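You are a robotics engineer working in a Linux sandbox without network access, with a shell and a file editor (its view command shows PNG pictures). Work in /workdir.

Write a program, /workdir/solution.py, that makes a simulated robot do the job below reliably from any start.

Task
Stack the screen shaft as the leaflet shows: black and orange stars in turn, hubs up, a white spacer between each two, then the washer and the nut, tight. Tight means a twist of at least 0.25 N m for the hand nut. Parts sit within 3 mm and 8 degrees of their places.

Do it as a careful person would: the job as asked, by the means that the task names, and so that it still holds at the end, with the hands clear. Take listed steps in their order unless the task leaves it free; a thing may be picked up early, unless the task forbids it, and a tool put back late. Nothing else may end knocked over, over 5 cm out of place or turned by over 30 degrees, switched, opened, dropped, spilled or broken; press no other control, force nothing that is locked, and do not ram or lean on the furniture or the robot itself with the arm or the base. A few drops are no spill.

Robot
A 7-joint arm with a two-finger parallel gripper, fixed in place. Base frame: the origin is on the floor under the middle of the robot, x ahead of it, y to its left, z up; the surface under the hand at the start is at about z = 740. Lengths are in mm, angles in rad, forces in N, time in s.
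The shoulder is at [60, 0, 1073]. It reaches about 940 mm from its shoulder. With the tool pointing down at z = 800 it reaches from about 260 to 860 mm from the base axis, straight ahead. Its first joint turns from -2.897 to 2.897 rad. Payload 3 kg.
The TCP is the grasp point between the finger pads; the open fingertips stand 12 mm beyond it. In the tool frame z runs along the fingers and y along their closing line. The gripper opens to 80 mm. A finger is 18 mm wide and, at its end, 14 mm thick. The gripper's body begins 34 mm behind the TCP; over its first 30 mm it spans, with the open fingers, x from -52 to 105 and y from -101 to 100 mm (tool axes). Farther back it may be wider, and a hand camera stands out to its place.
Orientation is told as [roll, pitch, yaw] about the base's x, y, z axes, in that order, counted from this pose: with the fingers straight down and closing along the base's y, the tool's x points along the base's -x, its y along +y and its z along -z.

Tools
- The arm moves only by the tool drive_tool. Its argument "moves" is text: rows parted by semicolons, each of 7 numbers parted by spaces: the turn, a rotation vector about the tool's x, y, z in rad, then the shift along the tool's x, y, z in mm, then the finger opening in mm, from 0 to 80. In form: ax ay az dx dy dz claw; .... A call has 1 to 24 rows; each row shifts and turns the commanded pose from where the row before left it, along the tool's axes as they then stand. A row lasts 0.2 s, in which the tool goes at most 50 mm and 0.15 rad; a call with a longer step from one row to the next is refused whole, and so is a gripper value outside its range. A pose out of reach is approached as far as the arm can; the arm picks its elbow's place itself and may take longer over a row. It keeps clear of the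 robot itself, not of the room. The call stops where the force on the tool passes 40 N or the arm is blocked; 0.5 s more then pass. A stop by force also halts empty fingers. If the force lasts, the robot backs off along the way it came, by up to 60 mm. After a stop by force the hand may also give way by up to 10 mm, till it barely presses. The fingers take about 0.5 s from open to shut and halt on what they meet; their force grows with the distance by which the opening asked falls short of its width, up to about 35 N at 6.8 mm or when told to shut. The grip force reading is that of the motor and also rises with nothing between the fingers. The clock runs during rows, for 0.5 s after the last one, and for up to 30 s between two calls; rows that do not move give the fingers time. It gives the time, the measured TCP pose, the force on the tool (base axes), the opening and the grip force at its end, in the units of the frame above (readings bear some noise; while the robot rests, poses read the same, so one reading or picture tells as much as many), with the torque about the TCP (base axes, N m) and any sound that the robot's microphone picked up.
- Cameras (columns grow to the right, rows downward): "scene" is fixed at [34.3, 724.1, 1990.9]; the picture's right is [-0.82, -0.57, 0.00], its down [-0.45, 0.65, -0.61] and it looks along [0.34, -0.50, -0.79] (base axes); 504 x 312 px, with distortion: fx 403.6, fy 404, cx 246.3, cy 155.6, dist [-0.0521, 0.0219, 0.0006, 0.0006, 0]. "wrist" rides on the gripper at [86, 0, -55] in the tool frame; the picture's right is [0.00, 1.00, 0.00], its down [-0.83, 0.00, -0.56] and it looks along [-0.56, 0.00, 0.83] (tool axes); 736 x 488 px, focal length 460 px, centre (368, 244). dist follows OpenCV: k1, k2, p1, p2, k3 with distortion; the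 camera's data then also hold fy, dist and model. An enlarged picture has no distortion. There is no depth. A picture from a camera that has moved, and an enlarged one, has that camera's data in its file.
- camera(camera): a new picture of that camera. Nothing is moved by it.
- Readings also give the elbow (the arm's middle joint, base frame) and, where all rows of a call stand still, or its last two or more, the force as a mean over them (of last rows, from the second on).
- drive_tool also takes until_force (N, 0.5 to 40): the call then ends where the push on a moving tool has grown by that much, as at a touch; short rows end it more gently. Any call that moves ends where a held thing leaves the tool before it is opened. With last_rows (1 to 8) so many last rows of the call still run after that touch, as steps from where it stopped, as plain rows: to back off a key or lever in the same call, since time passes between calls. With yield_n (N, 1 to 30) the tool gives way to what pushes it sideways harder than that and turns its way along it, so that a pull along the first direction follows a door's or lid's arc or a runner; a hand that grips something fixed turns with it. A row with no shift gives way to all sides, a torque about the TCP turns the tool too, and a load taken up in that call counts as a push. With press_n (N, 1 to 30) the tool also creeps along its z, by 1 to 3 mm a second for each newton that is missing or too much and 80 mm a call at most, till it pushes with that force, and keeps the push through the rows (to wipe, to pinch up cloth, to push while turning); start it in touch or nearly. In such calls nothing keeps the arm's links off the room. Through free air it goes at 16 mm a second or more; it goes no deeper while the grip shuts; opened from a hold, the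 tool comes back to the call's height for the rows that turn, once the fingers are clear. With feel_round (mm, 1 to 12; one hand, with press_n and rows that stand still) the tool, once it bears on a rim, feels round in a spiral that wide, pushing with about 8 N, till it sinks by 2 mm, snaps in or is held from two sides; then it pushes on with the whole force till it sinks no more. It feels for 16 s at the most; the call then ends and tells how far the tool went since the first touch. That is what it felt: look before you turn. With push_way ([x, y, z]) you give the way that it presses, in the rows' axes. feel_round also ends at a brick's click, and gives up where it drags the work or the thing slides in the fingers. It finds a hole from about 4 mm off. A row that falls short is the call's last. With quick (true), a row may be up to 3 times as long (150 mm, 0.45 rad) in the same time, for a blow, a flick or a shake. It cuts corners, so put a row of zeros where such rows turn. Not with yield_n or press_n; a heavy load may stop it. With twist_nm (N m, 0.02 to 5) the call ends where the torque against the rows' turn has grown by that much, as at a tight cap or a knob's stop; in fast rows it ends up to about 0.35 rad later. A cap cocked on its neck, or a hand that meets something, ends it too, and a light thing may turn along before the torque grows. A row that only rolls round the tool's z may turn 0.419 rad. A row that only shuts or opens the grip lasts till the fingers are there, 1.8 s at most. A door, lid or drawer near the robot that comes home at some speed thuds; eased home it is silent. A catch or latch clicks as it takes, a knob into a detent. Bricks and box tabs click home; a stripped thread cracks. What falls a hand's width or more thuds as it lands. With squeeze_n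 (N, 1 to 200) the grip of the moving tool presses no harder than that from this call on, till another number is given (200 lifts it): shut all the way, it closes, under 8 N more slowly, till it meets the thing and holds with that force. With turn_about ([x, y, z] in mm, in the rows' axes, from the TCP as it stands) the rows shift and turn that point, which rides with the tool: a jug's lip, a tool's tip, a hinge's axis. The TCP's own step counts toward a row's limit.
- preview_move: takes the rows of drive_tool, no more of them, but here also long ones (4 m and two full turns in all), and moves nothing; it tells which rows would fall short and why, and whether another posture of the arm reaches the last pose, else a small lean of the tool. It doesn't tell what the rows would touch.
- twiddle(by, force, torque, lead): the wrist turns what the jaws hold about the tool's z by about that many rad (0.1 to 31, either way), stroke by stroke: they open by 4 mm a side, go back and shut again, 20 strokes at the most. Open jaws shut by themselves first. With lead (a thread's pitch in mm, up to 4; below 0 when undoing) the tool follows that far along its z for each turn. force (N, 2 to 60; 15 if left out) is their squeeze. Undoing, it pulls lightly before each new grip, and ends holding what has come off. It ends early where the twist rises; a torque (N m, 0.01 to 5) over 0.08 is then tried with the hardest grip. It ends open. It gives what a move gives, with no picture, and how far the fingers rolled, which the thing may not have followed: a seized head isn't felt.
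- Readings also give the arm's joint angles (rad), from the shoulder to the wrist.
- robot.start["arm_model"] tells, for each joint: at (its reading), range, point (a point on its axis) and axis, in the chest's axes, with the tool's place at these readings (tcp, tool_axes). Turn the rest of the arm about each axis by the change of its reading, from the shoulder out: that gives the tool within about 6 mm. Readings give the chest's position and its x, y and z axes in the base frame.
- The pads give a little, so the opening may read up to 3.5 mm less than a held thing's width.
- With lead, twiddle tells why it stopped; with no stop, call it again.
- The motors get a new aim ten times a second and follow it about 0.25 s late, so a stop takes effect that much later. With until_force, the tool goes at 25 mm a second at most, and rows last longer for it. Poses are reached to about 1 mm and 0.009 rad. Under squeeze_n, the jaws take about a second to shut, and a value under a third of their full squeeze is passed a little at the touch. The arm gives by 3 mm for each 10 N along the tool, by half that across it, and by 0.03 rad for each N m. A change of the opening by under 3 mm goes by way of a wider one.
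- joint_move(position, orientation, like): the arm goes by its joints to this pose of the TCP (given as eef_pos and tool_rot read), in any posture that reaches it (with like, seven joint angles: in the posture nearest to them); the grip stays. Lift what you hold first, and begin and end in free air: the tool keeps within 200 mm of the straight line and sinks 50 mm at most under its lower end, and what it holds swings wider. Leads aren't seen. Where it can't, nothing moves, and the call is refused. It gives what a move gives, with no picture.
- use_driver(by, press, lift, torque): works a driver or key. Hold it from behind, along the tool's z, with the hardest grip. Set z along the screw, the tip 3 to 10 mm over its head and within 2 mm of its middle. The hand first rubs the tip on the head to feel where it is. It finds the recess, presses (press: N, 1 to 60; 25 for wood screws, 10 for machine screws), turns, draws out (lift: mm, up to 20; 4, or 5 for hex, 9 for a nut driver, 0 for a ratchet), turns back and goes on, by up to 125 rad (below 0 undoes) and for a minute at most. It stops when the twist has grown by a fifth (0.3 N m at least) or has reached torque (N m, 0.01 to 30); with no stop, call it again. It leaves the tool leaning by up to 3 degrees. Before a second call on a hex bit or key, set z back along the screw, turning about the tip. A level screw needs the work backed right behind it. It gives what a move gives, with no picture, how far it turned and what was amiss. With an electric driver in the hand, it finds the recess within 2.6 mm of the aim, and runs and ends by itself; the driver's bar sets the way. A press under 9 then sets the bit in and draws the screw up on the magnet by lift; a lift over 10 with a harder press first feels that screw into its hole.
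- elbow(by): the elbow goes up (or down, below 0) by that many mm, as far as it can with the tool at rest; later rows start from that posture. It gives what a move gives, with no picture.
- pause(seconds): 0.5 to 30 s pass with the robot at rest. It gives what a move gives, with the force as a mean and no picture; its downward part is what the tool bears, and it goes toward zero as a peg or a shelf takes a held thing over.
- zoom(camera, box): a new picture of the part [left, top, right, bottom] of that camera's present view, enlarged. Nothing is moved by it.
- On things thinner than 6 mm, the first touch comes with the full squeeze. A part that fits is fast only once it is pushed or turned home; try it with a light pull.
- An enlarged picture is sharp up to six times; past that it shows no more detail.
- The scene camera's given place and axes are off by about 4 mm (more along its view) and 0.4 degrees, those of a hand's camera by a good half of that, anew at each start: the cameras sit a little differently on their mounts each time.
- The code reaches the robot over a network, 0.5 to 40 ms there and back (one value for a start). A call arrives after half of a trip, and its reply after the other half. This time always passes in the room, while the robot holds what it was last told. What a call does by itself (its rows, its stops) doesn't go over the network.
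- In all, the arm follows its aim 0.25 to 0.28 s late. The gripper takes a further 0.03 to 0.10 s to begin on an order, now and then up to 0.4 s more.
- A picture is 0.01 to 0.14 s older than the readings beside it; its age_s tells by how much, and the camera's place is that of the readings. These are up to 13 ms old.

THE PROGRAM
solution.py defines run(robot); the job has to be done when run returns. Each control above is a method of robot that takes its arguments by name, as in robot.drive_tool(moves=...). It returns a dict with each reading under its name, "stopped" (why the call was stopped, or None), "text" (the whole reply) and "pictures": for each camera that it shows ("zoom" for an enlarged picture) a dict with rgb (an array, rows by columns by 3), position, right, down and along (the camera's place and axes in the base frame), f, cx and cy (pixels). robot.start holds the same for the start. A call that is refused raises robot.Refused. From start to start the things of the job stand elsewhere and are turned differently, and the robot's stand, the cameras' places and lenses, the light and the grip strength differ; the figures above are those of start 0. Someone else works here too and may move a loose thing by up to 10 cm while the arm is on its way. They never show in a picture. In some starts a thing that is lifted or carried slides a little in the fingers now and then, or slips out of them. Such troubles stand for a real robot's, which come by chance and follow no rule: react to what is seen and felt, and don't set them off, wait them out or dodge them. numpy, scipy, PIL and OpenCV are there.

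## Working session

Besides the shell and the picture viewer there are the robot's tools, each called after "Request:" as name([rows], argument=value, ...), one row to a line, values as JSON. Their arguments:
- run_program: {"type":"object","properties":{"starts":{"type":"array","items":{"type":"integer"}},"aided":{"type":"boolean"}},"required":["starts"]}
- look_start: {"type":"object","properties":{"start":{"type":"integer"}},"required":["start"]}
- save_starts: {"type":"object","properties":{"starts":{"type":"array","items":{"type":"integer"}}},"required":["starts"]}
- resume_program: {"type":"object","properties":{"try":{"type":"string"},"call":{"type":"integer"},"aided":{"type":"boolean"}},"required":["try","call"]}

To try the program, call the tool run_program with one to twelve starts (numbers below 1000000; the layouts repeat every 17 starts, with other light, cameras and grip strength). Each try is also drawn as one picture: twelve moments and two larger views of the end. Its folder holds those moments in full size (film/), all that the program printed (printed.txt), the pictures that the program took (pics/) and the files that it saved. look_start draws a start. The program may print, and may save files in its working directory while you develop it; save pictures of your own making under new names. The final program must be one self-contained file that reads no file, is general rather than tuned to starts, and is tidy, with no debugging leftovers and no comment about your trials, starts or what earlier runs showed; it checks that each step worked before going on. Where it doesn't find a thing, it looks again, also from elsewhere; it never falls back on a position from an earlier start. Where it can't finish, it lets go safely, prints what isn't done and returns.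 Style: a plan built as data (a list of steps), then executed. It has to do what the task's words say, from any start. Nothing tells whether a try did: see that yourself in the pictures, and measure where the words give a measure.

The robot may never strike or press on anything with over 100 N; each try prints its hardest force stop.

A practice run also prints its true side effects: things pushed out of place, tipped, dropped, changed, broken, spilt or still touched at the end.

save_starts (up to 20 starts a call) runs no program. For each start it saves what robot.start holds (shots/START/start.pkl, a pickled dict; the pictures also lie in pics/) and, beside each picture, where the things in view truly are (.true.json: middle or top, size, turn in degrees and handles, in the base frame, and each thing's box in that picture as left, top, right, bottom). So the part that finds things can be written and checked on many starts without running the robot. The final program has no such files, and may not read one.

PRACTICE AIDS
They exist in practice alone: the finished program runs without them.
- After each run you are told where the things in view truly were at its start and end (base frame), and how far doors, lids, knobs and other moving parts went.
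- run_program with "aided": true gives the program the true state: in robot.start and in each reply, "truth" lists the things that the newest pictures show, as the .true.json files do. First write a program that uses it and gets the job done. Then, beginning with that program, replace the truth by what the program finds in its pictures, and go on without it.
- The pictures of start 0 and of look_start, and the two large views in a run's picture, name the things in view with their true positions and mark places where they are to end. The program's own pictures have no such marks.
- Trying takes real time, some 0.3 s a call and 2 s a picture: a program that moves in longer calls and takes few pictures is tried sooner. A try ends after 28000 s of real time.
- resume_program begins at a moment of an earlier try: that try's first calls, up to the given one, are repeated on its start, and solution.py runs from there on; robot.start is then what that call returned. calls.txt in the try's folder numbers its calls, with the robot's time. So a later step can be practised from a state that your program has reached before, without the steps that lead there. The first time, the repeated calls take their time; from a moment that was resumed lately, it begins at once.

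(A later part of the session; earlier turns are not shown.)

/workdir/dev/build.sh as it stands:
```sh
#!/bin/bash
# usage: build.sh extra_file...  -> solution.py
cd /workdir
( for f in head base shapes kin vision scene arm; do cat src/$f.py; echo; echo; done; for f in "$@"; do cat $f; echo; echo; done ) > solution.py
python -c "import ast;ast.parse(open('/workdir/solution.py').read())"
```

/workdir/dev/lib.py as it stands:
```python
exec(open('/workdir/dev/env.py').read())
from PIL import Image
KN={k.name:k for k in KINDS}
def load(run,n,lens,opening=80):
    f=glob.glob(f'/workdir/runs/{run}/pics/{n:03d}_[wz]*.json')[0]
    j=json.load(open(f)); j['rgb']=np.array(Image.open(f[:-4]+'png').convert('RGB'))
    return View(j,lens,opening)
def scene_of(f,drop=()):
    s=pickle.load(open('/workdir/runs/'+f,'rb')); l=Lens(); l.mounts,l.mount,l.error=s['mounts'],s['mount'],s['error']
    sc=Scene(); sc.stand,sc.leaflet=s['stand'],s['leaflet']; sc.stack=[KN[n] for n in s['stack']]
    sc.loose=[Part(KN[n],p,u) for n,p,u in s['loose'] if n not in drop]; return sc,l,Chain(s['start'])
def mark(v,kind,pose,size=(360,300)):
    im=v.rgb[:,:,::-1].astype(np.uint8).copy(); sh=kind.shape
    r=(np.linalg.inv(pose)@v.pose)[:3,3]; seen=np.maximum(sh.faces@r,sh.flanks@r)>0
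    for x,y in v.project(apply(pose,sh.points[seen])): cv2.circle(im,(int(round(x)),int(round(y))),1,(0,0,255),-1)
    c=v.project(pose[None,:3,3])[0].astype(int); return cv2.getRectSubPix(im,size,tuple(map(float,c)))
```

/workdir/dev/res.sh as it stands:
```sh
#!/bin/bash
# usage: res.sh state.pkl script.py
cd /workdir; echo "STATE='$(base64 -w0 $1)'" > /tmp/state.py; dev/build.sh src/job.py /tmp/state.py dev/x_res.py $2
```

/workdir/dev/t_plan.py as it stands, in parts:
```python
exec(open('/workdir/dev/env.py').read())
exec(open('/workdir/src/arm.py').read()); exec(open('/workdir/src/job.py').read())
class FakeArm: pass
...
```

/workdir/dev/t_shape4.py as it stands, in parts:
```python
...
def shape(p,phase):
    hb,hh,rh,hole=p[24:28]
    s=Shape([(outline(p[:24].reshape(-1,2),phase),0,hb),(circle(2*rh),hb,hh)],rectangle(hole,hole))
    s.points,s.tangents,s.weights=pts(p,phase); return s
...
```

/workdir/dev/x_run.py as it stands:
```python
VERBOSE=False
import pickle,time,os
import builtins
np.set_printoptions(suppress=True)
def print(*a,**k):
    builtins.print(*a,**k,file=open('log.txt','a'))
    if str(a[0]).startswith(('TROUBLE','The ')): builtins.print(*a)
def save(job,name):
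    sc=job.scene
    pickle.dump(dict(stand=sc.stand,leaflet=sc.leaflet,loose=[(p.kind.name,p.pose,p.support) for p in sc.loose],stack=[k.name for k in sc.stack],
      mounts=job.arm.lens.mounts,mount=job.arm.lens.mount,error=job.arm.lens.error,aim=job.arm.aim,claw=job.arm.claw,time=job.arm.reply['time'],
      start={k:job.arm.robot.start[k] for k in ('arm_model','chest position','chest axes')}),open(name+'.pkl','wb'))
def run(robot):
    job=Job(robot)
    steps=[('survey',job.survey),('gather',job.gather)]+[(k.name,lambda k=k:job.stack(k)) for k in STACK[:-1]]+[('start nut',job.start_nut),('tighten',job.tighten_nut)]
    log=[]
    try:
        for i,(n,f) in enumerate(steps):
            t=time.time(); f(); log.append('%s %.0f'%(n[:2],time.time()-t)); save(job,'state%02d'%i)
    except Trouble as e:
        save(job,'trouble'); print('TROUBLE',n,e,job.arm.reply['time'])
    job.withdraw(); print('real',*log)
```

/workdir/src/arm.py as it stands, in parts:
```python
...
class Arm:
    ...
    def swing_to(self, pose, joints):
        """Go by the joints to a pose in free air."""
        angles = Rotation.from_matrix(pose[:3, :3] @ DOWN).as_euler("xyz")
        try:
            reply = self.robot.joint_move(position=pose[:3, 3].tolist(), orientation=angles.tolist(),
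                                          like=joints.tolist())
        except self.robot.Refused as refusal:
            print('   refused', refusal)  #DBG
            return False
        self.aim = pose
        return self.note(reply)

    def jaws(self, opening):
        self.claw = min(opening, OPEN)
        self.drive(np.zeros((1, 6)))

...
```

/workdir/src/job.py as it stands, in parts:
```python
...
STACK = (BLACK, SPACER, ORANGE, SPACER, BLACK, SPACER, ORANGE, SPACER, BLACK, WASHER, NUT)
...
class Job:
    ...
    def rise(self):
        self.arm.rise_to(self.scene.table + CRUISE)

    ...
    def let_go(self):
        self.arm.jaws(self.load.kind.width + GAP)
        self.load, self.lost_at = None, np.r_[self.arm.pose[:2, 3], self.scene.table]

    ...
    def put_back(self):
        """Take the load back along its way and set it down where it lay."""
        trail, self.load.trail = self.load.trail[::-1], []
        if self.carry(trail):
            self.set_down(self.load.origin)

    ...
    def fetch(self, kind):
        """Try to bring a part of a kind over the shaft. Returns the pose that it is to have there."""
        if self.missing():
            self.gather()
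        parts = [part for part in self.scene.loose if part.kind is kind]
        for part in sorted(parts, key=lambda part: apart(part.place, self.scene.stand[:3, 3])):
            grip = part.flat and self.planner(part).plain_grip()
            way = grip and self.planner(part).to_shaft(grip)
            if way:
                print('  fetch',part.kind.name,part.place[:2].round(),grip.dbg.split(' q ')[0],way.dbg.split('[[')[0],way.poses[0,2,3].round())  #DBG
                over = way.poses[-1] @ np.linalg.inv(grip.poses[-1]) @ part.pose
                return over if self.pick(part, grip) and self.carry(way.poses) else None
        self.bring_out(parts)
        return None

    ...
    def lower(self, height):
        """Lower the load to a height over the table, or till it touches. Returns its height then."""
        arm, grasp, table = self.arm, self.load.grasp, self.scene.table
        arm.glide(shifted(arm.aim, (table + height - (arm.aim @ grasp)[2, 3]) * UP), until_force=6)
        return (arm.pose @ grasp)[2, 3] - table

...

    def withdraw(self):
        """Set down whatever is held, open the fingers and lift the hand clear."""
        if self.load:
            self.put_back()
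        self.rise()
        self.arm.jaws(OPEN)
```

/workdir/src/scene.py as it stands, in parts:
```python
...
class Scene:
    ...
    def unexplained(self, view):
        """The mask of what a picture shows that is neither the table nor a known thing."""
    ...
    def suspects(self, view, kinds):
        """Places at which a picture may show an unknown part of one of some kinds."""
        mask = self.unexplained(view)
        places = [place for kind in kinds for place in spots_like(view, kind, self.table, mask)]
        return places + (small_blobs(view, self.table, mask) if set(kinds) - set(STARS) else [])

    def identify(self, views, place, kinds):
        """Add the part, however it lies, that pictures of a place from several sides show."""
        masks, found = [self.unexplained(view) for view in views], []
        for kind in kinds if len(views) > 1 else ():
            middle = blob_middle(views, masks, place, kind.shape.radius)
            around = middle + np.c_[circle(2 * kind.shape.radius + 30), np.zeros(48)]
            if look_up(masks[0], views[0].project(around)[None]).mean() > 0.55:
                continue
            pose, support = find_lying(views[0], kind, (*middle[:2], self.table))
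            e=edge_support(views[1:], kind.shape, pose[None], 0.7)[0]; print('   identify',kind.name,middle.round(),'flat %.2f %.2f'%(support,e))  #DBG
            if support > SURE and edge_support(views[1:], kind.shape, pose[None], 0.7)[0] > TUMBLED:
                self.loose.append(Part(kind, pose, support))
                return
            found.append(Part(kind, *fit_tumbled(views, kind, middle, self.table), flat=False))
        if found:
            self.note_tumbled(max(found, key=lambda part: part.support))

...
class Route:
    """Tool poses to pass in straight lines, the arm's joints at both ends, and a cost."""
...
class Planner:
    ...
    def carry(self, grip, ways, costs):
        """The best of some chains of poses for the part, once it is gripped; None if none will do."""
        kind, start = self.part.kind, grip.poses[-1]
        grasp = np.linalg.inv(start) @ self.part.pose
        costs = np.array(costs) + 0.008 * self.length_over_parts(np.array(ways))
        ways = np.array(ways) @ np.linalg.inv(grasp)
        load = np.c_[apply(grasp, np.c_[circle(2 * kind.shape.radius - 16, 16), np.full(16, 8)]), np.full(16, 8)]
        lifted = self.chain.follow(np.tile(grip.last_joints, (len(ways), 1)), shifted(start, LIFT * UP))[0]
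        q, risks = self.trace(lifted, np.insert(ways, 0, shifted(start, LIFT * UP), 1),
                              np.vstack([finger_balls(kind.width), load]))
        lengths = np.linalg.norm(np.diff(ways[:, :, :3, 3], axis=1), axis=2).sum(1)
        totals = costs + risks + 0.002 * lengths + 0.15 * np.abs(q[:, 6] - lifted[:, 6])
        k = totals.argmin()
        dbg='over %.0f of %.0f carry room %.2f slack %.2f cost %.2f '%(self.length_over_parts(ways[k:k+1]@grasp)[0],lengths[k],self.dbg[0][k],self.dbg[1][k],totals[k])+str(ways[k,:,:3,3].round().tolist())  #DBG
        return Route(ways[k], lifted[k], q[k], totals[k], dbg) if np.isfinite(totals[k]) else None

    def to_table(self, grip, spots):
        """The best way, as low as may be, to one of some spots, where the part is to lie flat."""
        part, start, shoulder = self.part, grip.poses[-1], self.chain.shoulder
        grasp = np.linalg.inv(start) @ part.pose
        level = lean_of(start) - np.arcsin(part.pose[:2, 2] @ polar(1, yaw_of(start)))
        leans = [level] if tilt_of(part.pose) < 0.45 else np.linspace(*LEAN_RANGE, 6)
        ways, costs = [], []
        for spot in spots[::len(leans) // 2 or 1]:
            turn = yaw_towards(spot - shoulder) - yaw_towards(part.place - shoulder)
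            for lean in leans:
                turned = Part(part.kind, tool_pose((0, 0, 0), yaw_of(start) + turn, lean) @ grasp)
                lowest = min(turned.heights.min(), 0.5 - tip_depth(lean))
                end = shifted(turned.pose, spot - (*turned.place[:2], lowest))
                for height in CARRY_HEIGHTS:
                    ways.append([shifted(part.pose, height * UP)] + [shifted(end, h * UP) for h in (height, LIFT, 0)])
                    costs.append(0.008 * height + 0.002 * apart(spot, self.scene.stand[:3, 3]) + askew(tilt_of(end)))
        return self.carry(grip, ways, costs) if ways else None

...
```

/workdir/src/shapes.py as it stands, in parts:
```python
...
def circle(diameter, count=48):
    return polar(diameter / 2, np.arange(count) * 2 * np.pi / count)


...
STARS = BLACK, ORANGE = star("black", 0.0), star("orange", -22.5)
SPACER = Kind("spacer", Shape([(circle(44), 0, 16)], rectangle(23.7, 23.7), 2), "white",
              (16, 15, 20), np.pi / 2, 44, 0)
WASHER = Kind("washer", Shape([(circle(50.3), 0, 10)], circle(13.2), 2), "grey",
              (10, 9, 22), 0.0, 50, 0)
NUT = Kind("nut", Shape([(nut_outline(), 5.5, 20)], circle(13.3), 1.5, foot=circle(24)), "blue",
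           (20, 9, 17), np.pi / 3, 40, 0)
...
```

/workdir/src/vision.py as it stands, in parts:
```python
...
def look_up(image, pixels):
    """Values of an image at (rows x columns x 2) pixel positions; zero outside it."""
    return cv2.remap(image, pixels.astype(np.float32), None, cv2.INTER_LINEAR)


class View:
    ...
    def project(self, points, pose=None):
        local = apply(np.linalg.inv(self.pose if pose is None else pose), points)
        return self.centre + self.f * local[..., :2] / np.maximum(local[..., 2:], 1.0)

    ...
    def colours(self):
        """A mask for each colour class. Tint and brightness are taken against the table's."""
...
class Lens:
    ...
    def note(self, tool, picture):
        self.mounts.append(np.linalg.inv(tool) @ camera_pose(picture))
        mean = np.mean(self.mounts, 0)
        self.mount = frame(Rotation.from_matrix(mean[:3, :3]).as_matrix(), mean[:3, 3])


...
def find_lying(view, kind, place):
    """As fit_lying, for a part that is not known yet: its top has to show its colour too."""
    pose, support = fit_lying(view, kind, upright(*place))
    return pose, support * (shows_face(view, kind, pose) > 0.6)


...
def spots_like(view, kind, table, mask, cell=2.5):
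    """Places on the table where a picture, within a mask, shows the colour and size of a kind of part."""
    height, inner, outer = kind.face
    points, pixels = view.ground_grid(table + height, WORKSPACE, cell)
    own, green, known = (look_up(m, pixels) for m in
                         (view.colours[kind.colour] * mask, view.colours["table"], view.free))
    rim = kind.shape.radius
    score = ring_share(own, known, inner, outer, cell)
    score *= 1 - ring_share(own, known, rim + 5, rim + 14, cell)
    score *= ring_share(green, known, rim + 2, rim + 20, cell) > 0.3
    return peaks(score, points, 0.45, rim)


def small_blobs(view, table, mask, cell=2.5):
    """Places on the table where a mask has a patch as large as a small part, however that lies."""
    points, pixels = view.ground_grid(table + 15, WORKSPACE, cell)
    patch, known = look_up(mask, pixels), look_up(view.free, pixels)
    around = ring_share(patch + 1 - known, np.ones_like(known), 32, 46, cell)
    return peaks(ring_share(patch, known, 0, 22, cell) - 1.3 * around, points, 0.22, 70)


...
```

View /tmp/s.png

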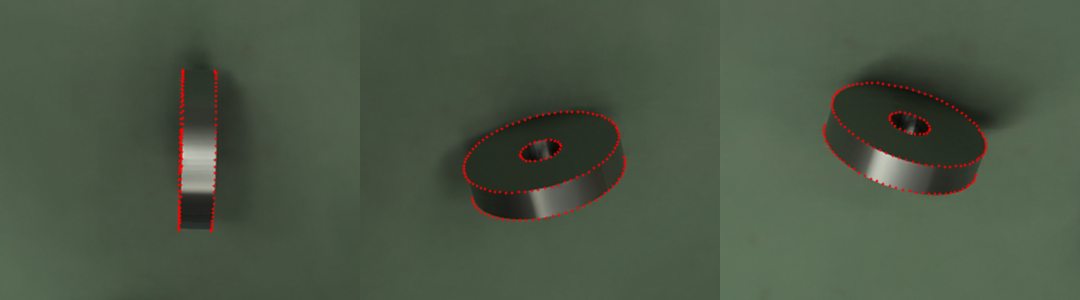

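```bash
cd /workdir; sed -i 's/ring_share(green, known, rim + 2, rim + 20, cell) > 0.3/ring_share(green, known, rim + 2, rim + 20, cell) > 0.5/' src/vision.py
cat > /tmp/t.py <<'E'
exec(open("/workdir/dev/lib.py").read())
from multiprocessing import Pool
sc,l,ch=scene_of('026_start8/state01.pkl',('washer',))
for n in (86,149,151,153,212,214,216,218):
    v=load('035_start8',n,l,68)
    print(n,[p[:2].round().tolist() for p in sc.suspects(v,[WASHER,BLACK,SPACER,NUT,ORANGE])])
def f(d):
    run=d.split('/')[1]; sc,l,ch=scene_of(run+'/state00.pkl'); sc.loose=[]; l.error=np.eye(4); cnt=[]
    for g in sorted(glob.glob(d+'/pics/*_wrist.png'))[1:4]:
        v=load(run,int(g.split('/')[-1][:3]),l,80); sc.note(v); cnt.append(len(sc.loose))
    return run[4:],cnt,round(min(p.support for p in sc.loose),2)
with Pool(4) as p: print(p.map(f,sorted(glob.glob('runs/032_*')+glob.glob('runs/026_*'))))
E
nproc; time python /tmp/t.py
```

```text
2
86 [[738.0, 602.0], [208.0, 355.0], [420.0, 385.0]]
149 [[995.0, 600.0], [1022.0, 600.0]]
151 [[832.0, -708.0], [692.0, -708.0], [220.0, -298.0], [792.0, -718.0], [712.0, -715.0], [432.0, -708.0], [208.0, -318.0]]
153 [[902.0, 605.0], [220.0, 292.0], [528.0, 615.0], [205.0, 322.0], [415.0, 380.0]]
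212 [[222.0, 542.0]]
214 [[685.0, 602.0]]
216 [[855.0, -705.0]]
218 [[792.0, -708.0], [758.0, -720.0], [558.0, -722.0], [450.0, -720.0], [208.0, -592.0], [308.0, -712.0], [662.0, -715.0], [592.0, -715.0]]
[('start10', [11, 11, 11], np.float64(0.78)), ('start11', [10, 11, 11], np.float64(0.8)), ('start12', [10, 10, 11], np.float64(0.83)), ('start13', [10, 11, 11], np.float64(0.76)), ('start14', [11, 11, 11], np.float64(0.79)), ('start15', [10, 10, 11], np.float64(0.77)), ('start16', [11, 11, 11], np.float64(0.77)), ('start5', [10, 10, 11], np.float64(0.76)), ('start6', [10, 11, 11], np.float64(0.78)), ('start7', [11, 11, 11], np.float64(0.77)), ('start8', [11, 11, 11], np.float64(0.77)), ('start9', [10, 11, 11], np.float64(0.75)), ('start17', [11, 11, 11], np.float64(0.81)), ('start19', [9, 11, 11], np.float64(0.82)), ('start20', [9, 11, 11], np.float64(0.72)), ('start22', [10, 10, 11], np.float64(0.74)), ('start23', [10, 11, 11], np.float64(0.77)), ('start26', [10, 11, 11], np.float64(0.85)), ('start27', [11, 11, 11], np.float64(0.87)), ('start30', [10, 11, 11], np.float64(0.74)), ('start32', [10, 10, 11], np.float64(0.73)), ('start33', [11, 11, 11], np.float64(0.8))]
real	2m24.082s
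user	4m32.453s
sys	0m3.240s
```

```bash
cd /workdir; python - <<'E'
def sub(f,a,b):
    s=open(f).read(); assert s.count(a)==1,(f,a,s.count(a)); open(f,'w').write(s.replace(a,b))
def cut(f,a,b,new):
    s=open(f).read(); i=s.index(a); j=s.index(b,i); open(f,'w').write(s[:i]+new+s[j:])
V,S,J='src/vision.py','src/scene.py','src/job.py'
sub(V,"rim + 20, cell) > 0.5","rim + 20, cell) > 0.3")
cut(S,'''        mask = self.unexplained(view)
        places = [place''','''    def identify(''','''        mask, places = self.unexplained(view), []
        for kind in kinds:
            ring = np.c_[circle(2 * kind.shape.radius + 36), np.zeros(48)]
            spots = spots_like(view, kind, self.table, mask)
            spots += [] if kind in STARS else small_blobs(view, self.table, mask)
            places += [spot for spot in spots if look_up(mask, view.project(spot + ring)[None]).mean() < 0.3]
        return places

''')
cut(S,'''            around = middle + np.c_''','''            pose, support = find_lying(views[0]''','')
E
sed -i '/^def f(d)/,$d' /tmp/t.py; python /tmp/t.py; dev/res.sh runs/026_start8/state01.pkl dev/x_rim.py
```

```text
86 [[735.0, 610.0], [212.0, 315.0], [420.0, 385.0], [280.0, 752.0], [202.0, 355.0], [420.0, 385.0], [420.0, 385.0]]
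149 [[1098.0, -622.0], [1015.0, 608.0], [1048.0, 608.0], [990.0, 600.0]]
151 [[838.0, -715.0], [685.0, -715.0], [215.0, -302.0], [698.0, -718.0], [820.0, -720.0], [202.0, -315.0]]
153 [[908.0, 615.0], [215.0, 298.0], [415.0, 380.0], [202.0, 312.0], [415.0, 380.0], [415.0, 380.0]]
212 [[1095.0, 418.0], [215.0, 545.0]]
214 [[698.0, 610.0]]
216 [[880.0, -715.0], [855.0, -705.0], [848.0, -712.0]]
218 [[795.0, -718.0], [218.0, -538.0], [215.0, -665.0], [770.0, -722.0], [558.0, -722.0], [208.0, -550.0]]
```

Request:
resume_program(try="026_start8", call=45)

```text
start 8: the program ran to its end; ended at 417 s after 174 calls; force stops 0; side effects: none; picture: runs/036_start8/film.png
truly, at the start (base frame, mm): screen star middle [519.0, 130.0, 752.0], turned -105.0 degrees; star spacer middle [686.0, -198.0, 748.0], turned -100.0 degrees; screen star middle [539.0, -218.0, 752.0], turned -86.0 degrees; star spacer middle [758.0, -272.0, 748.0], turned -119.0 degrees; screen star middle [540.0, -425.0, 752.0], turned -137.0 degrees; star spacer middle [663.0, -284.0, 748.0], turned -61.0 degrees; screen star middle [575.0, 328.0, 752.0], turned -105.0 degrees; star spacer middle [756.0, -474.0, 748.0], turned -84.0 degrees; screen star middle [755.0, 160.0, 752.0], turned -178.0 degrees; end washer middle [767.0, 15.0, 745.0], turned -110.0 degrees; hand nut middle [803.0, 314.0, 750.0], turned -69.0 degrees
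truly, at the end (base frame, mm): 
tip room 4.23 slack 0.87 swing 0 cost 1.67 yaw 2.35 lean 0.80 q [ 1.25  0.68 -0.26  2.08 -0.86  0.85 -0.59]
   pick washer dz -1.0 False 107.9 48.9 [0.5, -0.3, 0.5]
True 
left at [423.8 376.6 772.9]
   identify washer [705. 650. 778.] flat 0.00 0.01
   stray washer [712.7 650.5 782.1] tilt 0.83 support 0.03
   identify washer [172. 358. 742.] flat 0.11 0.01
   stray washer [179.5 355.9 759.3] tilt 0.46 support 0.06
   identify washer [416. 384. 783.] flat 0.00 0.09
   stray washer [416.6 385.9 765.8] tilt 1.56 support 0.54
  bring out washer [417. 386.] room 4.89 slack 0.45 swing 0 cost 1.07 yaw -0.78 lean 0.00 [325. 273.]
   pick washer dz 1.7 False 201.7 49.3 [0.3, 0.6, 0.0]
   t 205.0 [415.7, 385.5, 816.4] err [0.0, 0.0, 0.0, 0.0, 0.0, 0.0] F [0.4, 0.1, -0.4] T [0.03, -0.01, 0.04] w 0.0 stopped in row 2: the held thing left the tool; the commanded pose is now the measured one []
The washer slipped from the fingers.
   SLIP 205.0 [415.7, 385.5, 816.4] 0.0 17.8 stopped in row 2: the held thing left the tool; the commanded pose is now the measured one leg 0
   identify washer [705. 648. 778.] flat 0.00 0.01
   stray washer [711.9 651.1 781.9] tilt 0.82 support 0.03
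   identify washer [172. 355. 742.] flat 0.11 0.02
   stray washer [180.7 357.6 756.5] tilt 0.46 support 0.06
   identify washer [438. 408. 783.] flat 0.00 0.09
   stray washer [439.  408.8 766. ] tilt 1.56 support 0.51
  bring out washer [439. 409.] room 3.50 slack 0.90 swing 0 cost 7.82 yaw 2.54 lean 0.80 [416. 315.]
   pick washer dz -1.1 False 283.9 49.6 [-0.2, -0.3, 0.7]
   identify washer [416. 314. 750.] flat 0.99 0.74
   pick spacer dz 0.4 False 323.6 42.7 [-0.2, 0.5, -0.1]
tip room 3.88 slack 0.99 swing 0 cost 2.96 yaw 0.25 lean 0.80 q [-0.54  0.7  -0.14  1.98 -0.6   1.09 -0.47]
   pick spacer dz 1.7 False 343.2 42.7 [0.3, 0.0, 0.3]
True 
left at [ 378.9 -378.1  766.3]
   identify spacer [ 388. -382.  776.] flat 0.00 0.14
   stray spacer [ 388.5 -383.7  762.6] tilt 1.57 support 0.55
  bring out spacer [ 389. -384.] room 8.17 slack 0.78 swing 0 cost 1.81 yaw 0.23 lean 0.30 [ 394. -404.]
   pick spacer dz 0.5 False 392.2 42.6 [0.2, 0.9, 0.0]
   identify spacer [ 380. -402.  746.] flat 0.99 0.71
```

```bash
cd /workdir; cat > /tmp/t.py <<'E'
exec(open("/workdir/dev/lib.py").read())
sc,l,ch=scene_of('026_start8/state01.pkl',('washer',))
ims=[]
for n in (86,151):
    v=load('035_start8',n,l,68); m=sc.unexplained(v)
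    im=np.dstack([m,v.colours['grey'],v.colours['table']]).astype(np.float32)*200
    for p in sc.suspects(v,[WASHER]): cv2.circle(im,tuple(v.project(p[None])[0].astype(int).tolist()),5,(255,255,255),-1)
    ims.append(im)
cv2.imwrite('/tmp/s.png',cv2.resize(np.hstack(ims),None,fx=.7,fy=.7))
E
python /tmp/t.py
```

```text
[ WARN:0@1.964] global loadsave.cpp:1063 imwrite_ Unsupported depth image for selected encoder is fallbacked to CV_8U.
```

View /tmp/s.png

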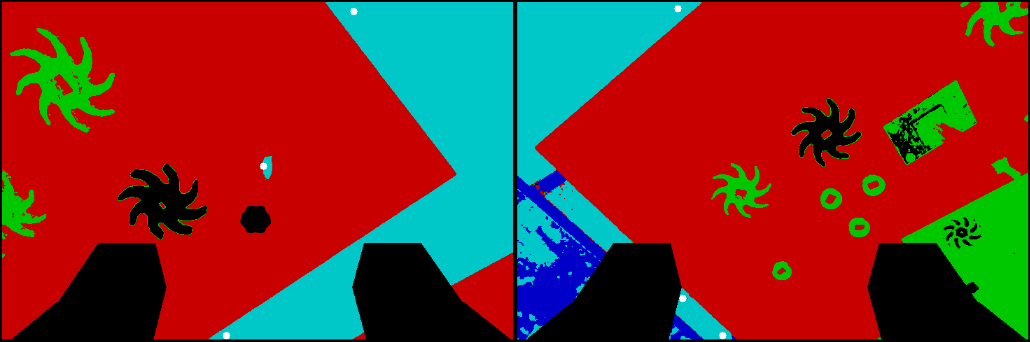

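```bash
cd /workdir; python - <<'E'
def sub(f,a,b):
    s=open(f).read(); assert s.count(a)==1,(f,a,s.count(a)); open(f,'w').write(s.replace(a,b))
S='src/scene.py'
sub(S,"""            places += [spot for spot in spots if look_up(mask, view.project(spot + ring)[None]).mean() < 0.3]
""","""            places += [spot for spot in spots
                       if look_up(view.free - mask, view.project(spot + ring)[None]).mean() > 0.6]
""")
E
cat > /tmp/t.py <<'E'
exec(open("/workdir/dev/lib.py").read())
sc,l,ch=scene_of('026_start8/state01.pkl',('washer',))
for n in (86,149,151,153,212,214,216,218):
    v=load('035_start8',n,l,68)
    print(n,[p[:2].round().tolist() for p in sc.suspects(v,[WASHER,BLACK,SPACER,NUT,ORANGE])])
E
python /tmp/t.py; dev/build.sh src/job.py dev/x_run.py; cp -r src bak/src_037
```

```text
86 [[420.0, 385.0], [420.0, 385.0], [420.0, 385.0]]
149 []
151 []
153 [[415.0, 380.0], [415.0, 380.0], [415.0, 380.0]]
212 []
214 []
216 []
218 []
```

Request:
run_program(starts=[35,36,37,38,39,41,42,43,45,46,48,49])

```text
start 35: the program ran to its end; ended at 700 s after 322 calls; force stops 0; side effects: none; picture: runs/037_start35/film.png
truly, at the start (base frame, mm): screen star middle [420.0, 165.0, 752.0], turned -85.0 degrees; star spacer middle [729.0, -102.0, 748.0], turned -57.0 degrees; screen star middle [540.0, -190.0, 752.0], turned -55.0 degrees; star spacer middle [679.0, -221.0, 748.0], turned -101.0 degrees; screen star middle [469.0, -373.0, 752.0], turned -102.0 degrees; star spacer middle [699.0, -300.0, 748.0], turned -161.0 degrees; screen star middle [478.0, 374.0, 752.0], turned -83.0 degrees; star spacer middle [623.0, -392.0, 748.0], turned -116.0 degrees; screen star middle [701.0, 249.0, 752.0], turned -11.0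 degrees; end washer middle [735.0, 66.0, 745.0], turned -94.0 degrees; hand nut middle [798.0, 364.0, 750.0], turned -93.0 degrees
truly, at the end (base frame, mm): screen star middle [590.0, -1.0, 786.0], turned -89.0 degrees; screen star middle [590.0, 0.0, 826.0], turned -1.0 degrees; star spacer middle [590.0, -1.0, 806.0], turned -90.0 degrees; screen star middle [590.0, 0.0, 945.0], turned -92.0 degrees; star spacer middle [590.0, 0.0, 885.0], turned 178.0 degrees; screen star middle [590.0, 0.0, 905.0], turned -91.0 degrees; screen star middle [590.0, 0.0, 865.0], turned -2.0 degrees; end washer middle [589.0, -1.0, 962.0], turned -96.0 degrees; hand nut middle [590.0, 0.0, 977.0], turned -151.0 degrees; leaflet middle [881.0, -91.0, 873.0], turned -92.0 degrees
The nut holds 0.45 N m, 0.4 mm from its place.

start 36: the program ran to its end; ended at 664 s after 294 calls; force stops 0; side effects: none; picture: runs/037_start36/film.png
truly, at the start (base frame, mm): screen star middle [458.0, 81.0, 752.0], turned -44.0 degrees; star spacer middle [593.0, -225.0, 748.0], turned -66.0 degrees; screen star middle [417.0, -258.0, 752.0], turned -132.0 degrees; star spacer middle [739.0, -230.0, 748.0], turned -144.0 degrees; screen star middle [466.0, -493.0, 752.0], turned 101.0 degrees; star spacer middle [580.0, -315.0, 748.0], turned -62.0 degrees; screen star middle [433.0, 281.0, 752.0], turned -52.0 degrees; star spacer middle [653.0, -529.0, 748.0], turned -112.0 degrees; screen star middle [693.0, 104.0, 752.0], turned -58.0 degrees; end washer middle [712.0, -56.0, 745.0], turned -101.0 degrees; hand nut middle [768.0, 266.0, 750.0], turned -117.0 degrees
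truly, at the end (base frame, mm): screen star middle [590.0, -100.0, 786.0], turned -90.0 degrees; screen star middle [590.0, -100.0, 826.0], turned -91.0 degrees; screen star middle [590.0, -100.0, 945.0], turned 178.0 degrees; screen star middle [590.0, -100.0, 905.0], turned -91.0 degrees; screen star middle [590.0, -100.0, 865.0], turned -91.0 degrees; end washer middle [590.0, -100.0, 962.0], turned -103.0 degrees; hand nut middle [590.0, -100.0, 977.0], turned -161.0 degrees; leaflet middle [919.0, -54.0, 873.0], turned -89.0 degrees
The nut holds 0.59 N m, 0.1 mm from its place.

start 37: the program ran to its end; ended at 735 s after 338 calls; force stops 0; side effects: none; picture: runs/037_start37/film.png
truly, at the start (base frame, mm): screen star middle [484.0, 96.0, 752.0], turned -77.0 degrees; star spacer middle [768.0, -83.0, 748.0], turned -1.0 degrees; screen star middle [590.0, -240.0, 752.0], turned -55.0 degrees; star spacer middle [806.0, -198.0, 748.0], turned -125.0 degrees; screen star middle [519.0, -433.0, 752.0], turned -125.0 degrees; star spacer middle [781.0, -295.0, 748.0], turned -79.0 degrees; screen star middle [474.0, 326.0, 752.0], turned -93.0 degrees; star spacer middle [864.0, -343.0, 748.0], turned -115.0 degrees; screen star middle [753.0, 182.0, 752.0], turned -43.0 degrees; end washer middle [811.0, 32.0, 745.0], turned -58.0 degrees; hand nut middle [802.0, 360.0, 750.0], turned 13.0 degrees
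truly, at the end (base frame, mm): screen star middle [640.0, -50.0, 786.0], turned -90.0 degrees; star spacer middle [641.0, -51.0, 806.0], turned 0.0 degrees; screen star middle [640.0, -50.0, 826.0], turned 0.0 degrees; screen star middle [640.0, -50.0, 945.0], turned -92.0 degrees; screen star middle [640.0, -50.0, 905.0], turned 179.0 degrees; screen star middle [640.0, -50.0, 866.0], turned -91.0 degrees; end washer middle [640.0, -50.0, 962.0], turned -57.0 degrees; hand nut middle [640.0, -50.0, 977.0], turned -33.0 degrees; leaflet middle [968.0, -59.0, 873.0], turned -89.0 degrees
The nut holds 0.57 N m, 0.3 mm from its place.

start 38: the program ran to its end; ended at 754 s after 373 calls; force stops 0; side effects: none; picture: runs/037_start38/film.png
truly, at the start (base frame, mm): screen star middle [528.0, 70.0, 752.0], turned 54.0 degrees; star spacer middle [835.0, -89.0, 748.0], turned 132.0 degrees; screen star middle [629.0, -190.0, 752.0], turned -107.0 degrees; star spacer middle [865.0, -189.0, 748.0], turned -116.0 degrees; screen star middle [662.0, -384.0, 752.0], turned 96.0 degrees; star spacer middle [800.0, -291.0, 748.0], turned -31.0 degrees; screen star middle [608.0, 382.0, 752.0], turned -76.0 degrees; star spacer middle [781.0, -413.0, 748.0], turned -58.0 degrees; screen star middle [810.0, 249.0, 752.0], turned -6.0 degrees; end washer middle [857.0, 11.0, 745.0], turned -2.0 degrees; hand nut middle [733.0, 417.0, 750.0], turned -104.0 degrees
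truly, at the end (base frame, mm): screen star middle [690.0, 0.0, 786.0], turned 0.0 degrees; screen star middle [690.0, 0.0, 826.0], turned -90.0 degrees; screen star middle [690.0, 0.0, 945.0], turned 87.0 degrees; screen star middle [690.0, 0.0, 905.0], turned -91.0 degrees; screen star middle [691.0, 0.0, 865.0], turned 0.0 degrees; end washer middle [690.0, -1.0, 962.0], turned 22.0 degrees; hand nut middle [690.0, 0.0, 977.0], turned -161.0 degrees; leaflet middle [1019.0, -18.0, 873.0], turned -91.0 degrees
The nut holds 0.56 N m, -0.2 mm from its place.

start 39: the program ran to its end; ended at 660 s after 312 calls; force stops 0; side effects: none; picture: runs/037_start39/film.png
truly, at the start (base frame, mm): screen star middle [448.0, 202.0, 752.0], turned -100.0 degrees; star spacer middle [705.0, 21.0, 748.0], turned -63.0 degrees; screen star middle [444.0, -135.0, 752.0], turned -54.0 degrees; star spacer middle [614.0, -161.0, 748.0], turned -111.0 degrees; screen star middle [502.0, -333.0, 752.0], turned -121.0 degrees; star spacer middle [709.0, -242.0, 748.0], turned -47.0 degrees; screen star middle [535.0, 416.0, 752.0], turned -106.0 degrees; star spacer middle [807.0, -213.0, 748.0], turned -76.0 degrees; screen star middle [712.0, 295.0, 752.0], turned 79.0 degrees; end washer middle [680.0, 92.0, 745.0], turned -90.0 degrees; hand nut middle [746.0, 448.0, 750.0], turned -104.0 degrees
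truly, at the end (base frame, mm): screen star middle [590.0, 50.0, 786.0], turned -90.0 degrees; screen star middle [590.0, 50.0, 826.0], turned 0.0 degrees; screen star middle [590.0, 50.0, 945.0], turned -92.0 degrees; screen star middle [590.0, 50.0, 905.0], turned 179.0 degrees; screen star middle [590.0, 51.0, 865.0], turned 89.0 degrees; end washer middle [591.0, 49.0, 962.0], turned -91.0 degrees; hand nut middle [590.0, 50.0, 977.0], turned -154.0 degrees; leaflet middle [919.0, 50.0, 873.0], turned -90.0 degrees
The black star slipped from the fingers.
The nut holds 0.50 N m, 0.5 mm from its place.

start 41: the program ran to its end; ended at 629 s after 283 calls; force stops 0; side effects: none; picture: runs/037_start41/film.png
truly, at the start (base frame, mm): screen star middle [532.0, 41.0, 752.0], turned 131.0 degrees; star spacer middle [721.0, -241.0, 748.0], turned -78.0 degrees; screen star middle [567.0, -283.0, 752.0], turned -57.0 degrees; star spacer middle [711.0, -323.0, 748.0], turned -135.0 degrees; screen star middle [526.0, -460.0, 752.0], turned 95.0 degrees; star spacer middle [672.0, -450.0, 748.0], turned -12.0 degrees; screen star middle [616.0, 302.0, 752.0], turned -76.0 degrees; star spacer middle [744.0, -484.0, 748.0], turned -122.0 degrees; screen star middle [847.0, 124.0, 752.0], turned -29.0 degrees; end washer middle [759.0, -108.0, 745.0], turned -114.0 degrees; hand nut middle [703.0, 164.0, 750.0], turned 167.0 degrees
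truly, at the end (base frame, mm): screen star middle [640.0, -100.0, 786.0], turned 90.0 degrees; screen star middle [640.0, -100.0, 826.0], turned -1.0 degrees; screen star middle [640.0, -100.0, 945.0], turned 87.0 degrees; screen star middle [640.0, -100.0, 905.0], turned -92.0 degrees; screen star middle [640.0, -100.0, 866.0], turned -91.0 degrees; end washer middle [641.0, -100.0, 962.0], turned -117.0 degrees; hand nut middle [640.0, -100.0, 977.0], turned 88.0 degrees; leaflet middle [932.0, -198.0, 873.0], turned -98.0 degrees
The nut holds 0.58 N m, 0.3 mm from its place.

start 42: the program ran to its end; ended at 642 s after 292 calls; force stops 0; side effects: none; picture: runs/037_start42/film.png
truly, at the start (base frame, mm): screen star middle [519.0, 130.0, 752.0], turned -105.0 degrees; star spacer middle [686.0, -198.0, 748.0], turned -100.0 degrees; screen star middle [539.0, -218.0, 752.0], turned -86.0 degrees; star spacer middle [758.0, -272.0, 748.0], turned -119.0 degrees; screen star middle [540.0, -425.0, 752.0], turned -137.0 degrees; star spacer middle [663.0, -284.0, 748.0], turned -61.0 degrees; screen star middle [575.0, 328.0, 752.0], turned -105.0 degrees; star spacer middle [756.0, -474.0, 748.0], turned -84.0 degrees; screen star middle [755.0, 160.0, 752.0], turned -178.0 degrees; end washer middle [767.0, 15.0, 745.0], turned -110.0 degrees; hand nut middle [803.0, 314.0, 750.0], turned -69.0 degrees
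truly, at the end (base frame, mm): screen star middle [640.0, -50.0, 786.0], turned -90.0 degrees; screen star middle [640.0, -50.0, 826.0], turned -90.0 degrees; screen star middle [640.0, -51.0, 945.0], turned -92.0 degrees; screen star middle [640.0, -50.0, 905.0], turned 179.0 degrees; screen star middle [640.0, -50.0, 865.0], turned 179.0 degrees; end washer middle [640.0, -51.0, 962.0], turned -116.0 degrees; hand nut middle [640.0, -50.0, 977.0], turned -159.0 degrees; leaflet middle [943.0, -5.0, 873.0], turned -91.0 degrees
The nut holds 0.45 N m, 0.5 mm from its place.

start 43: the program ran to its end; ended at 722 s after 338 calls; force stops 0; side effects: none; picture: runs/037_start43/film.png
truly, at the start (base frame, mm): screen star middle [483.0, 116.0, 752.0], turned -96.0 degrees; star spacer middle [715.0, -192.0, 748.0], turned -46.0 degrees; screen star middle [483.0, -184.0, 752.0], turned -53.0 degrees; star spacer middle [745.0, -273.0, 748.0], turned -115.0 degrees; screen star middle [527.0, -445.0, 752.0], turned -92.0 degrees; star spacer middle [862.0, -329.0, 748.0], turned -154.0 degrees; screen star middle [480.0, 307.0, 752.0], turned -103.0 degrees; star spacer middle [826.0, -437.0, 748.0], turned -58.0 degrees; screen star middle [698.0, 152.0, 752.0], turned -59.0 degrees; end washer middle [757.0, -43.0, 745.0], turned -53.0 degrees; hand nut middle [730.0, 326.0, 750.0], turned -87.0 degrees
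truly, at the end (base frame, mm): screen star middle [640.0, -50.0, 865.0], turned -91.0 degrees; screen star middle [640.0, -51.0, 826.0], turned -1.0 degrees; screen star middle [640.0, -50.0, 945.0], turned -93.0 degrees; screen star middle [640.0, -50.0, 905.0], turned 178.0 degrees; screen star middle [640.0, -50.0, 786.0], turned -90.0 degrees; end washer middle [639.0, -50.0, 962.0], turned -57.0 degrees; hand nut middle [640.0, -50.0, 977.0], turned -155.0 degrees; leaflet middle [965.0, -45.0, 873.0], turned -91.0 degrees
The black star slipped from the fingers.
The nut slipped from the fingers.
The nut holds 0.48 N m, 0.6 mm from its place.

start 45: the program ran to its end; ended at 693 s after 315 calls; force stops 0; side effects: none; picture: runs/037_start45/film.png
truly, at the start (base frame, mm): screen star middle [584.0, 229.0, 752.0], turned -65.0 degrees; star spacer middle [798.0, 10.0, 748.0], turned -100.0 degrees; screen star middle [571.0, -140.0, 752.0], turned -64.0 degrees; star spacer middle [710.0, -156.0, 748.0], turned -98.0 degrees; screen star middle [641.0, -338.0, 752.0], turned -125.0 degrees; star spacer middle [800.0, -161.0, 748.0], turned -54.0 degrees; screen star middle [599.0, 399.0, 752.0], turned -91.0 degrees; star spacer middle [783.0, -277.0, 748.0], turned 5.0 degrees; screen star middle [839.0, 271.0, 752.0], turned -49.0 degrees; end washer middle [795.0, 92.0, 745.0], turned -68.0 degrees; hand nut middle [728.0, 480.0, 750.0], turned -122.0 degrees
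truly, at the end (base frame, mm): screen star middle [690.0, 49.0, 786.0], turned -90.0 degrees; screen star middle [690.0, 50.0, 826.0], turned -1.0 degrees; screen star middle [690.0, 50.0, 945.0], turned -92.0 degrees; screen star middle [689.0, 50.0, 905.0], turned -91.0 degrees; screen star middle [690.0, 49.0, 865.0], turned -91.0 degrees; end washer middle [690.0, 49.0, 962.0], turned -70.0 degrees; hand nut middle [690.0, 50.0, 977.0], turned 144.0 degrees; leaflet middle [986.0, -70.0, 873.0], turned -99.0 degrees
The nut holds 0.57 N m, 0.3 mm from its place.

start 46: the program ran to its end; ended at 614 s after 285 calls; force stops 0; side effects: none; picture: runs/037_start46/film.png
truly, at the start (base frame, mm): screen star middle [419.0, 180.0, 752.0], turned -92.0 degrees; star spacer middle [700.0, -23.0, 748.0], turned -68.0 degrees; screen star middle [452.0, -94.0, 752.0], turned -90.0 degrees; star spacer middle [589.0, -42.0, 748.0], turned -110.0 degrees; screen star middle [553.0, -305.0, 752.0], turned -92.0 degrees; star spacer middle [749.0, -170.0, 748.0], turned -53.0 degrees; screen star middle [507.0, 470.0, 752.0], turned -118.0 degrees; star spacer middle [739.0, -299.0, 748.0], turned -105.0 degrees; screen star middle [701.0, 315.0, 752.0], turned -36.0 degrees; end washer middle [726.0, 176.0, 745.0], turned -115.0 degrees; hand nut middle [696.0, 443.0, 750.0], turned -96.0 degrees
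truly, at the end (base frame, mm): screen star middle [590.0, 100.0, 786.0], turned -90.0 degrees; screen star middle [590.0, 100.0, 826.0], turned -90.0 degrees; screen star middle [590.0, 100.0, 945.0], turned -92.0 degrees; screen star middle [590.0, 100.0, 905.0], turned 179.0 degrees; screen star middle [590.0, 100.0, 865.0], turned -91.0 degrees; end washer middle [590.0, 100.0, 962.0], turned -117.0 degrees; hand nut middle [590.0, 100.0, 977.0], turned -173.0 degrees; leaflet middle [920.0, 90.0, 873.0], turned -92.0 degrees
The nut holds 0.54 N m, 0.3 mm from its place.

start 48: the program ran to its end; ended at 635 s after 289 calls; force stops 0; side effects: none; picture: runs/037_start48/film.png
truly, at the start (base frame, mm): screen star middle [501.0, 90.0, 752.0], turned -108.0 degrees; star spacer middle [640.0, -185.0, 748.0], turned -78.0 degrees; screen star middle [506.0, -152.0, 752.0], turned -83.0 degrees; star spacer middle [788.0, -95.0, 748.0], turned -82.0 degrees; screen star middle [528.0, -333.0, 752.0], turned -86.0 degrees; star spacer middle [639.0, -300.0, 748.0], turned -23.0 degrees; screen star middle [528.0, 384.0, 752.0], turned -70.0 degrees; star spacer middle [713.0, -372.0, 748.0], turned 95.0 degrees; screen star middle [760.0, 231.0, 752.0], turned -43.0 degrees; end washer middle [760.0, 49.0, 745.0], turned -87.0 degrees; hand nut middle [608.0, 249.0, 750.0], turned -141.0 degrees
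truly, at the end (base frame, mm): screen star middle [640.0, -1.0, 786.0], turned -90.0 degrees; screen star middle [639.0, 0.0, 826.0], turned -90.0 degrees; screen star middle [640.0, 0.0, 945.0], turned -93.0 degrees; screen star middle [640.0, 0.0, 905.0], turned -92.0 degrees; screen star middle [640.0, 0.0, 866.0], turned -91.0 degrees; end washer middle [640.0, -1.0, 962.0], turned -88.0 degrees; hand nut middle [640.0, 0.0, 977.0], turned 148.0 degrees; leaflet middle [961.0, -28.0, 873.0], turned -90.0 degrees
The nut holds 0.60 N m, 0.3 mm from its place.

start 49: the program ran to its end; ended at 690 s after 321 calls; force stops 0; side effects: none; picture: runs/037_start49/film.png
truly, at the start (base frame, mm): screen star middle [528.0, 156.0, 752.0], turned -76.0 degrees; star spacer middle [791.0, -28.0, 748.0], turned -69.0 degrees; screen star middle [640.0, -140.0, 752.0], turned -55.0 degrees; star spacer middle [790.0, -166.0, 748.0], turned -96.0 degrees; screen star middle [651.0, -337.0, 752.0], turned -132.0 degrees; star spacer middle [788.0, -236.0, 748.0], turned -63.0 degrees; screen star middle [586.0, 425.0, 752.0], turned -92.0 degrees; star spacer middle [786.0, -333.0, 748.0], turned -77.0 degrees; screen star middle [752.0, 273.0, 752.0], turned -70.0 degrees; end washer middle [788.0, 136.0, 745.0], turned -87.0 degrees; hand nut middle [881.0, 326.0, 750.0], turned -130.0 degrees
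truly, at the end (base frame, mm): screen star middle [690.0, 50.0, 786.0], turned -90.0 degrees; screen star middle [690.0, 49.0, 826.0], turned -1.0 degrees; screen star middle [690.0, 50.0, 865.0], turned -91.0 degrees; screen star middle [690.0, 50.0, 905.0], turned -91.0 degrees; screen star middle [690.0, 50.0, 945.0], turned -92.0 degrees; end washer middle [690.0, 51.0, 962.0], turned -86.0 degrees; hand nut middle [690.0, 50.0, 977.0], turned -154.0 degrees; leaflet middle [968.0, -51.0, 873.0], turned -98.0 degrees
The nut holds 0.52 N m, 0.5 mm from its place.
```

```bash
cd /workdir
cat > src/head.py <<'E'
"""Stack the screen shaft: stars and spacers in turn, then the washer and the hand nut, tight.

Edge models of the things are fitted to pictures from the hand camera, and a model of the arm
picks grips and ways that keep clear of the shaft, the leaflet and the other parts. Each part is
threaded on the shaft as far as the palm allows, let slide down, and seen to be seated. A part that
was moved or slipped from the fingers is looked for, laid flat if need be, and fetched again.

The steps are listed in PLAN, at the end. Units: mm, rad, N, N m. Poses are 4 x 4 matrices.
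"""
from copy import copy
from dataclasses import dataclass
from functools import cached_property

import cv2
import numpy as np
from scipy.spatial.transform import Rotation

TABLE = 740.0                               # the table's height, until it is measured
WORKSPACE = (200.0, 1100.0, -800.0, 800.0)  # where parts are looked for: x from, to, y from, to
SURE = 0.62                                 # the share of a flat part's edges that has to be seen
TUMBLED = 0.4                               # the edge strength that bears out a part at any tilt

OPEN = 80.0                                 # the gripper's widest opening
FINGERTIP, FINGER_WIDTH = 12.0, 18.0        # the tips' reach beyond the TCP, and their width
PALM = 34.0                                 # from the TCP back to the gripper's body
GAP = 18.0                                  # the fingers open by so much more than a part's width
TIP_GAP = 2.5                               # kept free under the fingertips

CRUISE = 350.0                              # over the table: here the tool clears everything
LIFT = 50.0                                 # a part is lifted straight up by so much
CARRY_HEIGHTS = (LIFT, 140.0, 280.0)        # and carried at the lowest of these that is free
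HOVER = 25.0                                # over the shaft's end, before a part is threaded
LEAST_ROOM = 0.25                           # of an ample clearance, for any part of the arm
LEAST_SLACK = 0.06                          # from a joint to its stop
LEAN_RANGE = (-0.5, 0.8)                    # of the tool, as it sets a part down
GRIP_LEANS = (                              # the tool's lean, and how far it stops short of the middle
    (0, 0), (-0.13, 0), (0.15, 0), (0.3, 0), (0.45, 0), (0.6, 0), (0.72, 3), (0.85, 4), (0.8, 8))
E
cat > src/main.py <<'E'
# ---------------------------------------------------------------- the plan

PLAN = [
    ("find the shaft, the leaflet and the parts", Job.survey),
    ("bring all parts within easy reach", Job.gather),
    *[(f"stack part {number}, the {kind.name}", Job.stack, kind) for number, kind in enumerate(STACK[:-1], 1)],
    ("start the nut on the stud", Job.start_nut),
    ("tighten the nut", Job.tighten_nut),
]


def run(robot):
    job, done = Job(robot), 0
    try:
        for _, action, *arguments in PLAN:
            action(job, *arguments)
            done += 1
    except Exception as trouble:  # whatever ends the work, the hand has to let go safely
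        print(f"Stopped: {trouble}")
        print("Not done: " + "; ".join(step[0] for step in PLAN[done:]))
    job.withdraw()
E
cat > dev/final.sh <<'E'
#!/bin/bash
cd /workdir; dev/build.sh src/job.py src/main.py
python - <<'P'
import re,ast
s=''.join(l for l in open('/workdir/solution.py') if '#DBG' not in l)
s=re.sub(r'\n{3,}(    )',r'\n\n\1',s); s=re.sub(r'\n{4,}','\n\n\n',s).rstrip()+'\n'
ast.parse(s); open('/workdir/solution.py','w').write(s)
P
E
chmod +x dev/final.sh
python - <<'E'
def sub(f,a,b):
    s=open(f).read(); assert s.count(a)==1,(f,a,s.count(a)); open(f,'w').write(s.replace(a,b))
def cut(f,a,b,new):
    s=open(f).read(); i=s.index(a); j=s.index(b,i) if b else len(s); open(f,'w').write(s[:i]+new+s[j:])
V,S,J,A='src/vision.py','src/scene.py','src/job.py','src/arm.py'
cut(S,"        dbg='over %.0f","    def to_table","        return Route(ways[k], lifted[k], q[k], totals[k]) if np.isfinite(totals[k]) else None\n\n")
sub(J,"way.dbg.split('[[')[0],","")
sub(A,"""        except self.robot.Refused as refusal:
            print('   refused', refusal)  #DBG
""","""        except self.robot.Refused:
            print('   refused')  #DBG
""")
cut(J,'    def withdraw(self):',None,'''    def withdraw(self):
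        """Set down whatever is held, lift the hand clear and open it."""
        try:
            if self.load:
                self.put_back()
        except Trouble:
            self.lower(0)
            self.let_go()
        self.rise()
        self.arm.jaws(OPEN)
''')
E
dev/final.sh; wc solution.py; awk 'length>110{print FILENAME": "FNR": "length": "$0}' solution.py; grep -n "dbg\|VERBOSE\|print" solution.py; python -m pyflakes solution.py 2>&1 | head
```

```text
 1636  9671 78989 solution.py
solution.py: 859: 111:         return np.linalg.norm(np.maximum(np.abs(apply(np.linalg.inv(self.stand), points)) - PLATE, 0), axis=-1)
solution.py: 933: 113:         gaps = [(self.from_post(centres, part.place, part.kind.shape.radius, part.heights.max() - self.table), 8)
solution.py: 1036: 113:         load = np.c_[apply(grasp, np.c_[circle(2 * kind.shape.radius - 16, 16), np.full(16, 8)]), np.full(16, 8)]
solution.py: 1059: 118:                     ways.append([shifted(part.pose, height * UP)] + [shifted(end, h * UP) for h in (height, LIFT, 0)])
solution.py: 1060: 117:                     costs.append(0.008 * height + 0.002 * apart(spot, self.scene.stand[:3, 3]) + askew(tilt_of(end)))
solution.py: 1083: 113:     """The cost of letting a part go at a tilt: from 1 rad it may not fall flat, from 1.9 it falls on its top."""
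solution.py: 1092: 117:     floor = part.pose[2, 3] + kind.shoulder + 9 * np.sin(tilt_of(part.pose)) if kind.shoulder else part.heights.min()
solution.py: 1434: 116:         clear = [np.linalg.norm(spots - other.place, axis=1) - other.kind.shape.radius - part.kind.shape.radius - 45
solution.py: 1531: 111:         pose = search(view, kind.shape, self.scene.on_shaft(height), np.array([1, 1, reach, 0, 0, turn]), 3000)
solution.py: 1621: 111:     *[(f"stack part {number}, the {kind.name}", Job.stack, kind) for number, kind in enumerate(STACK[:-1], 1)],
1394:            print(f"The {self.load.kind.name} slipped from the fingers.")
1596:            print(f"The nut holds {twist:.2f} N m, {gap:.1f} mm from its place.")
1634:        print(f"Stopped: {trouble}")
1635:        print("Not done: " + "; ".join(step[0] for step in PLAN[done:]))
python3.13: No module named pyflakes
```

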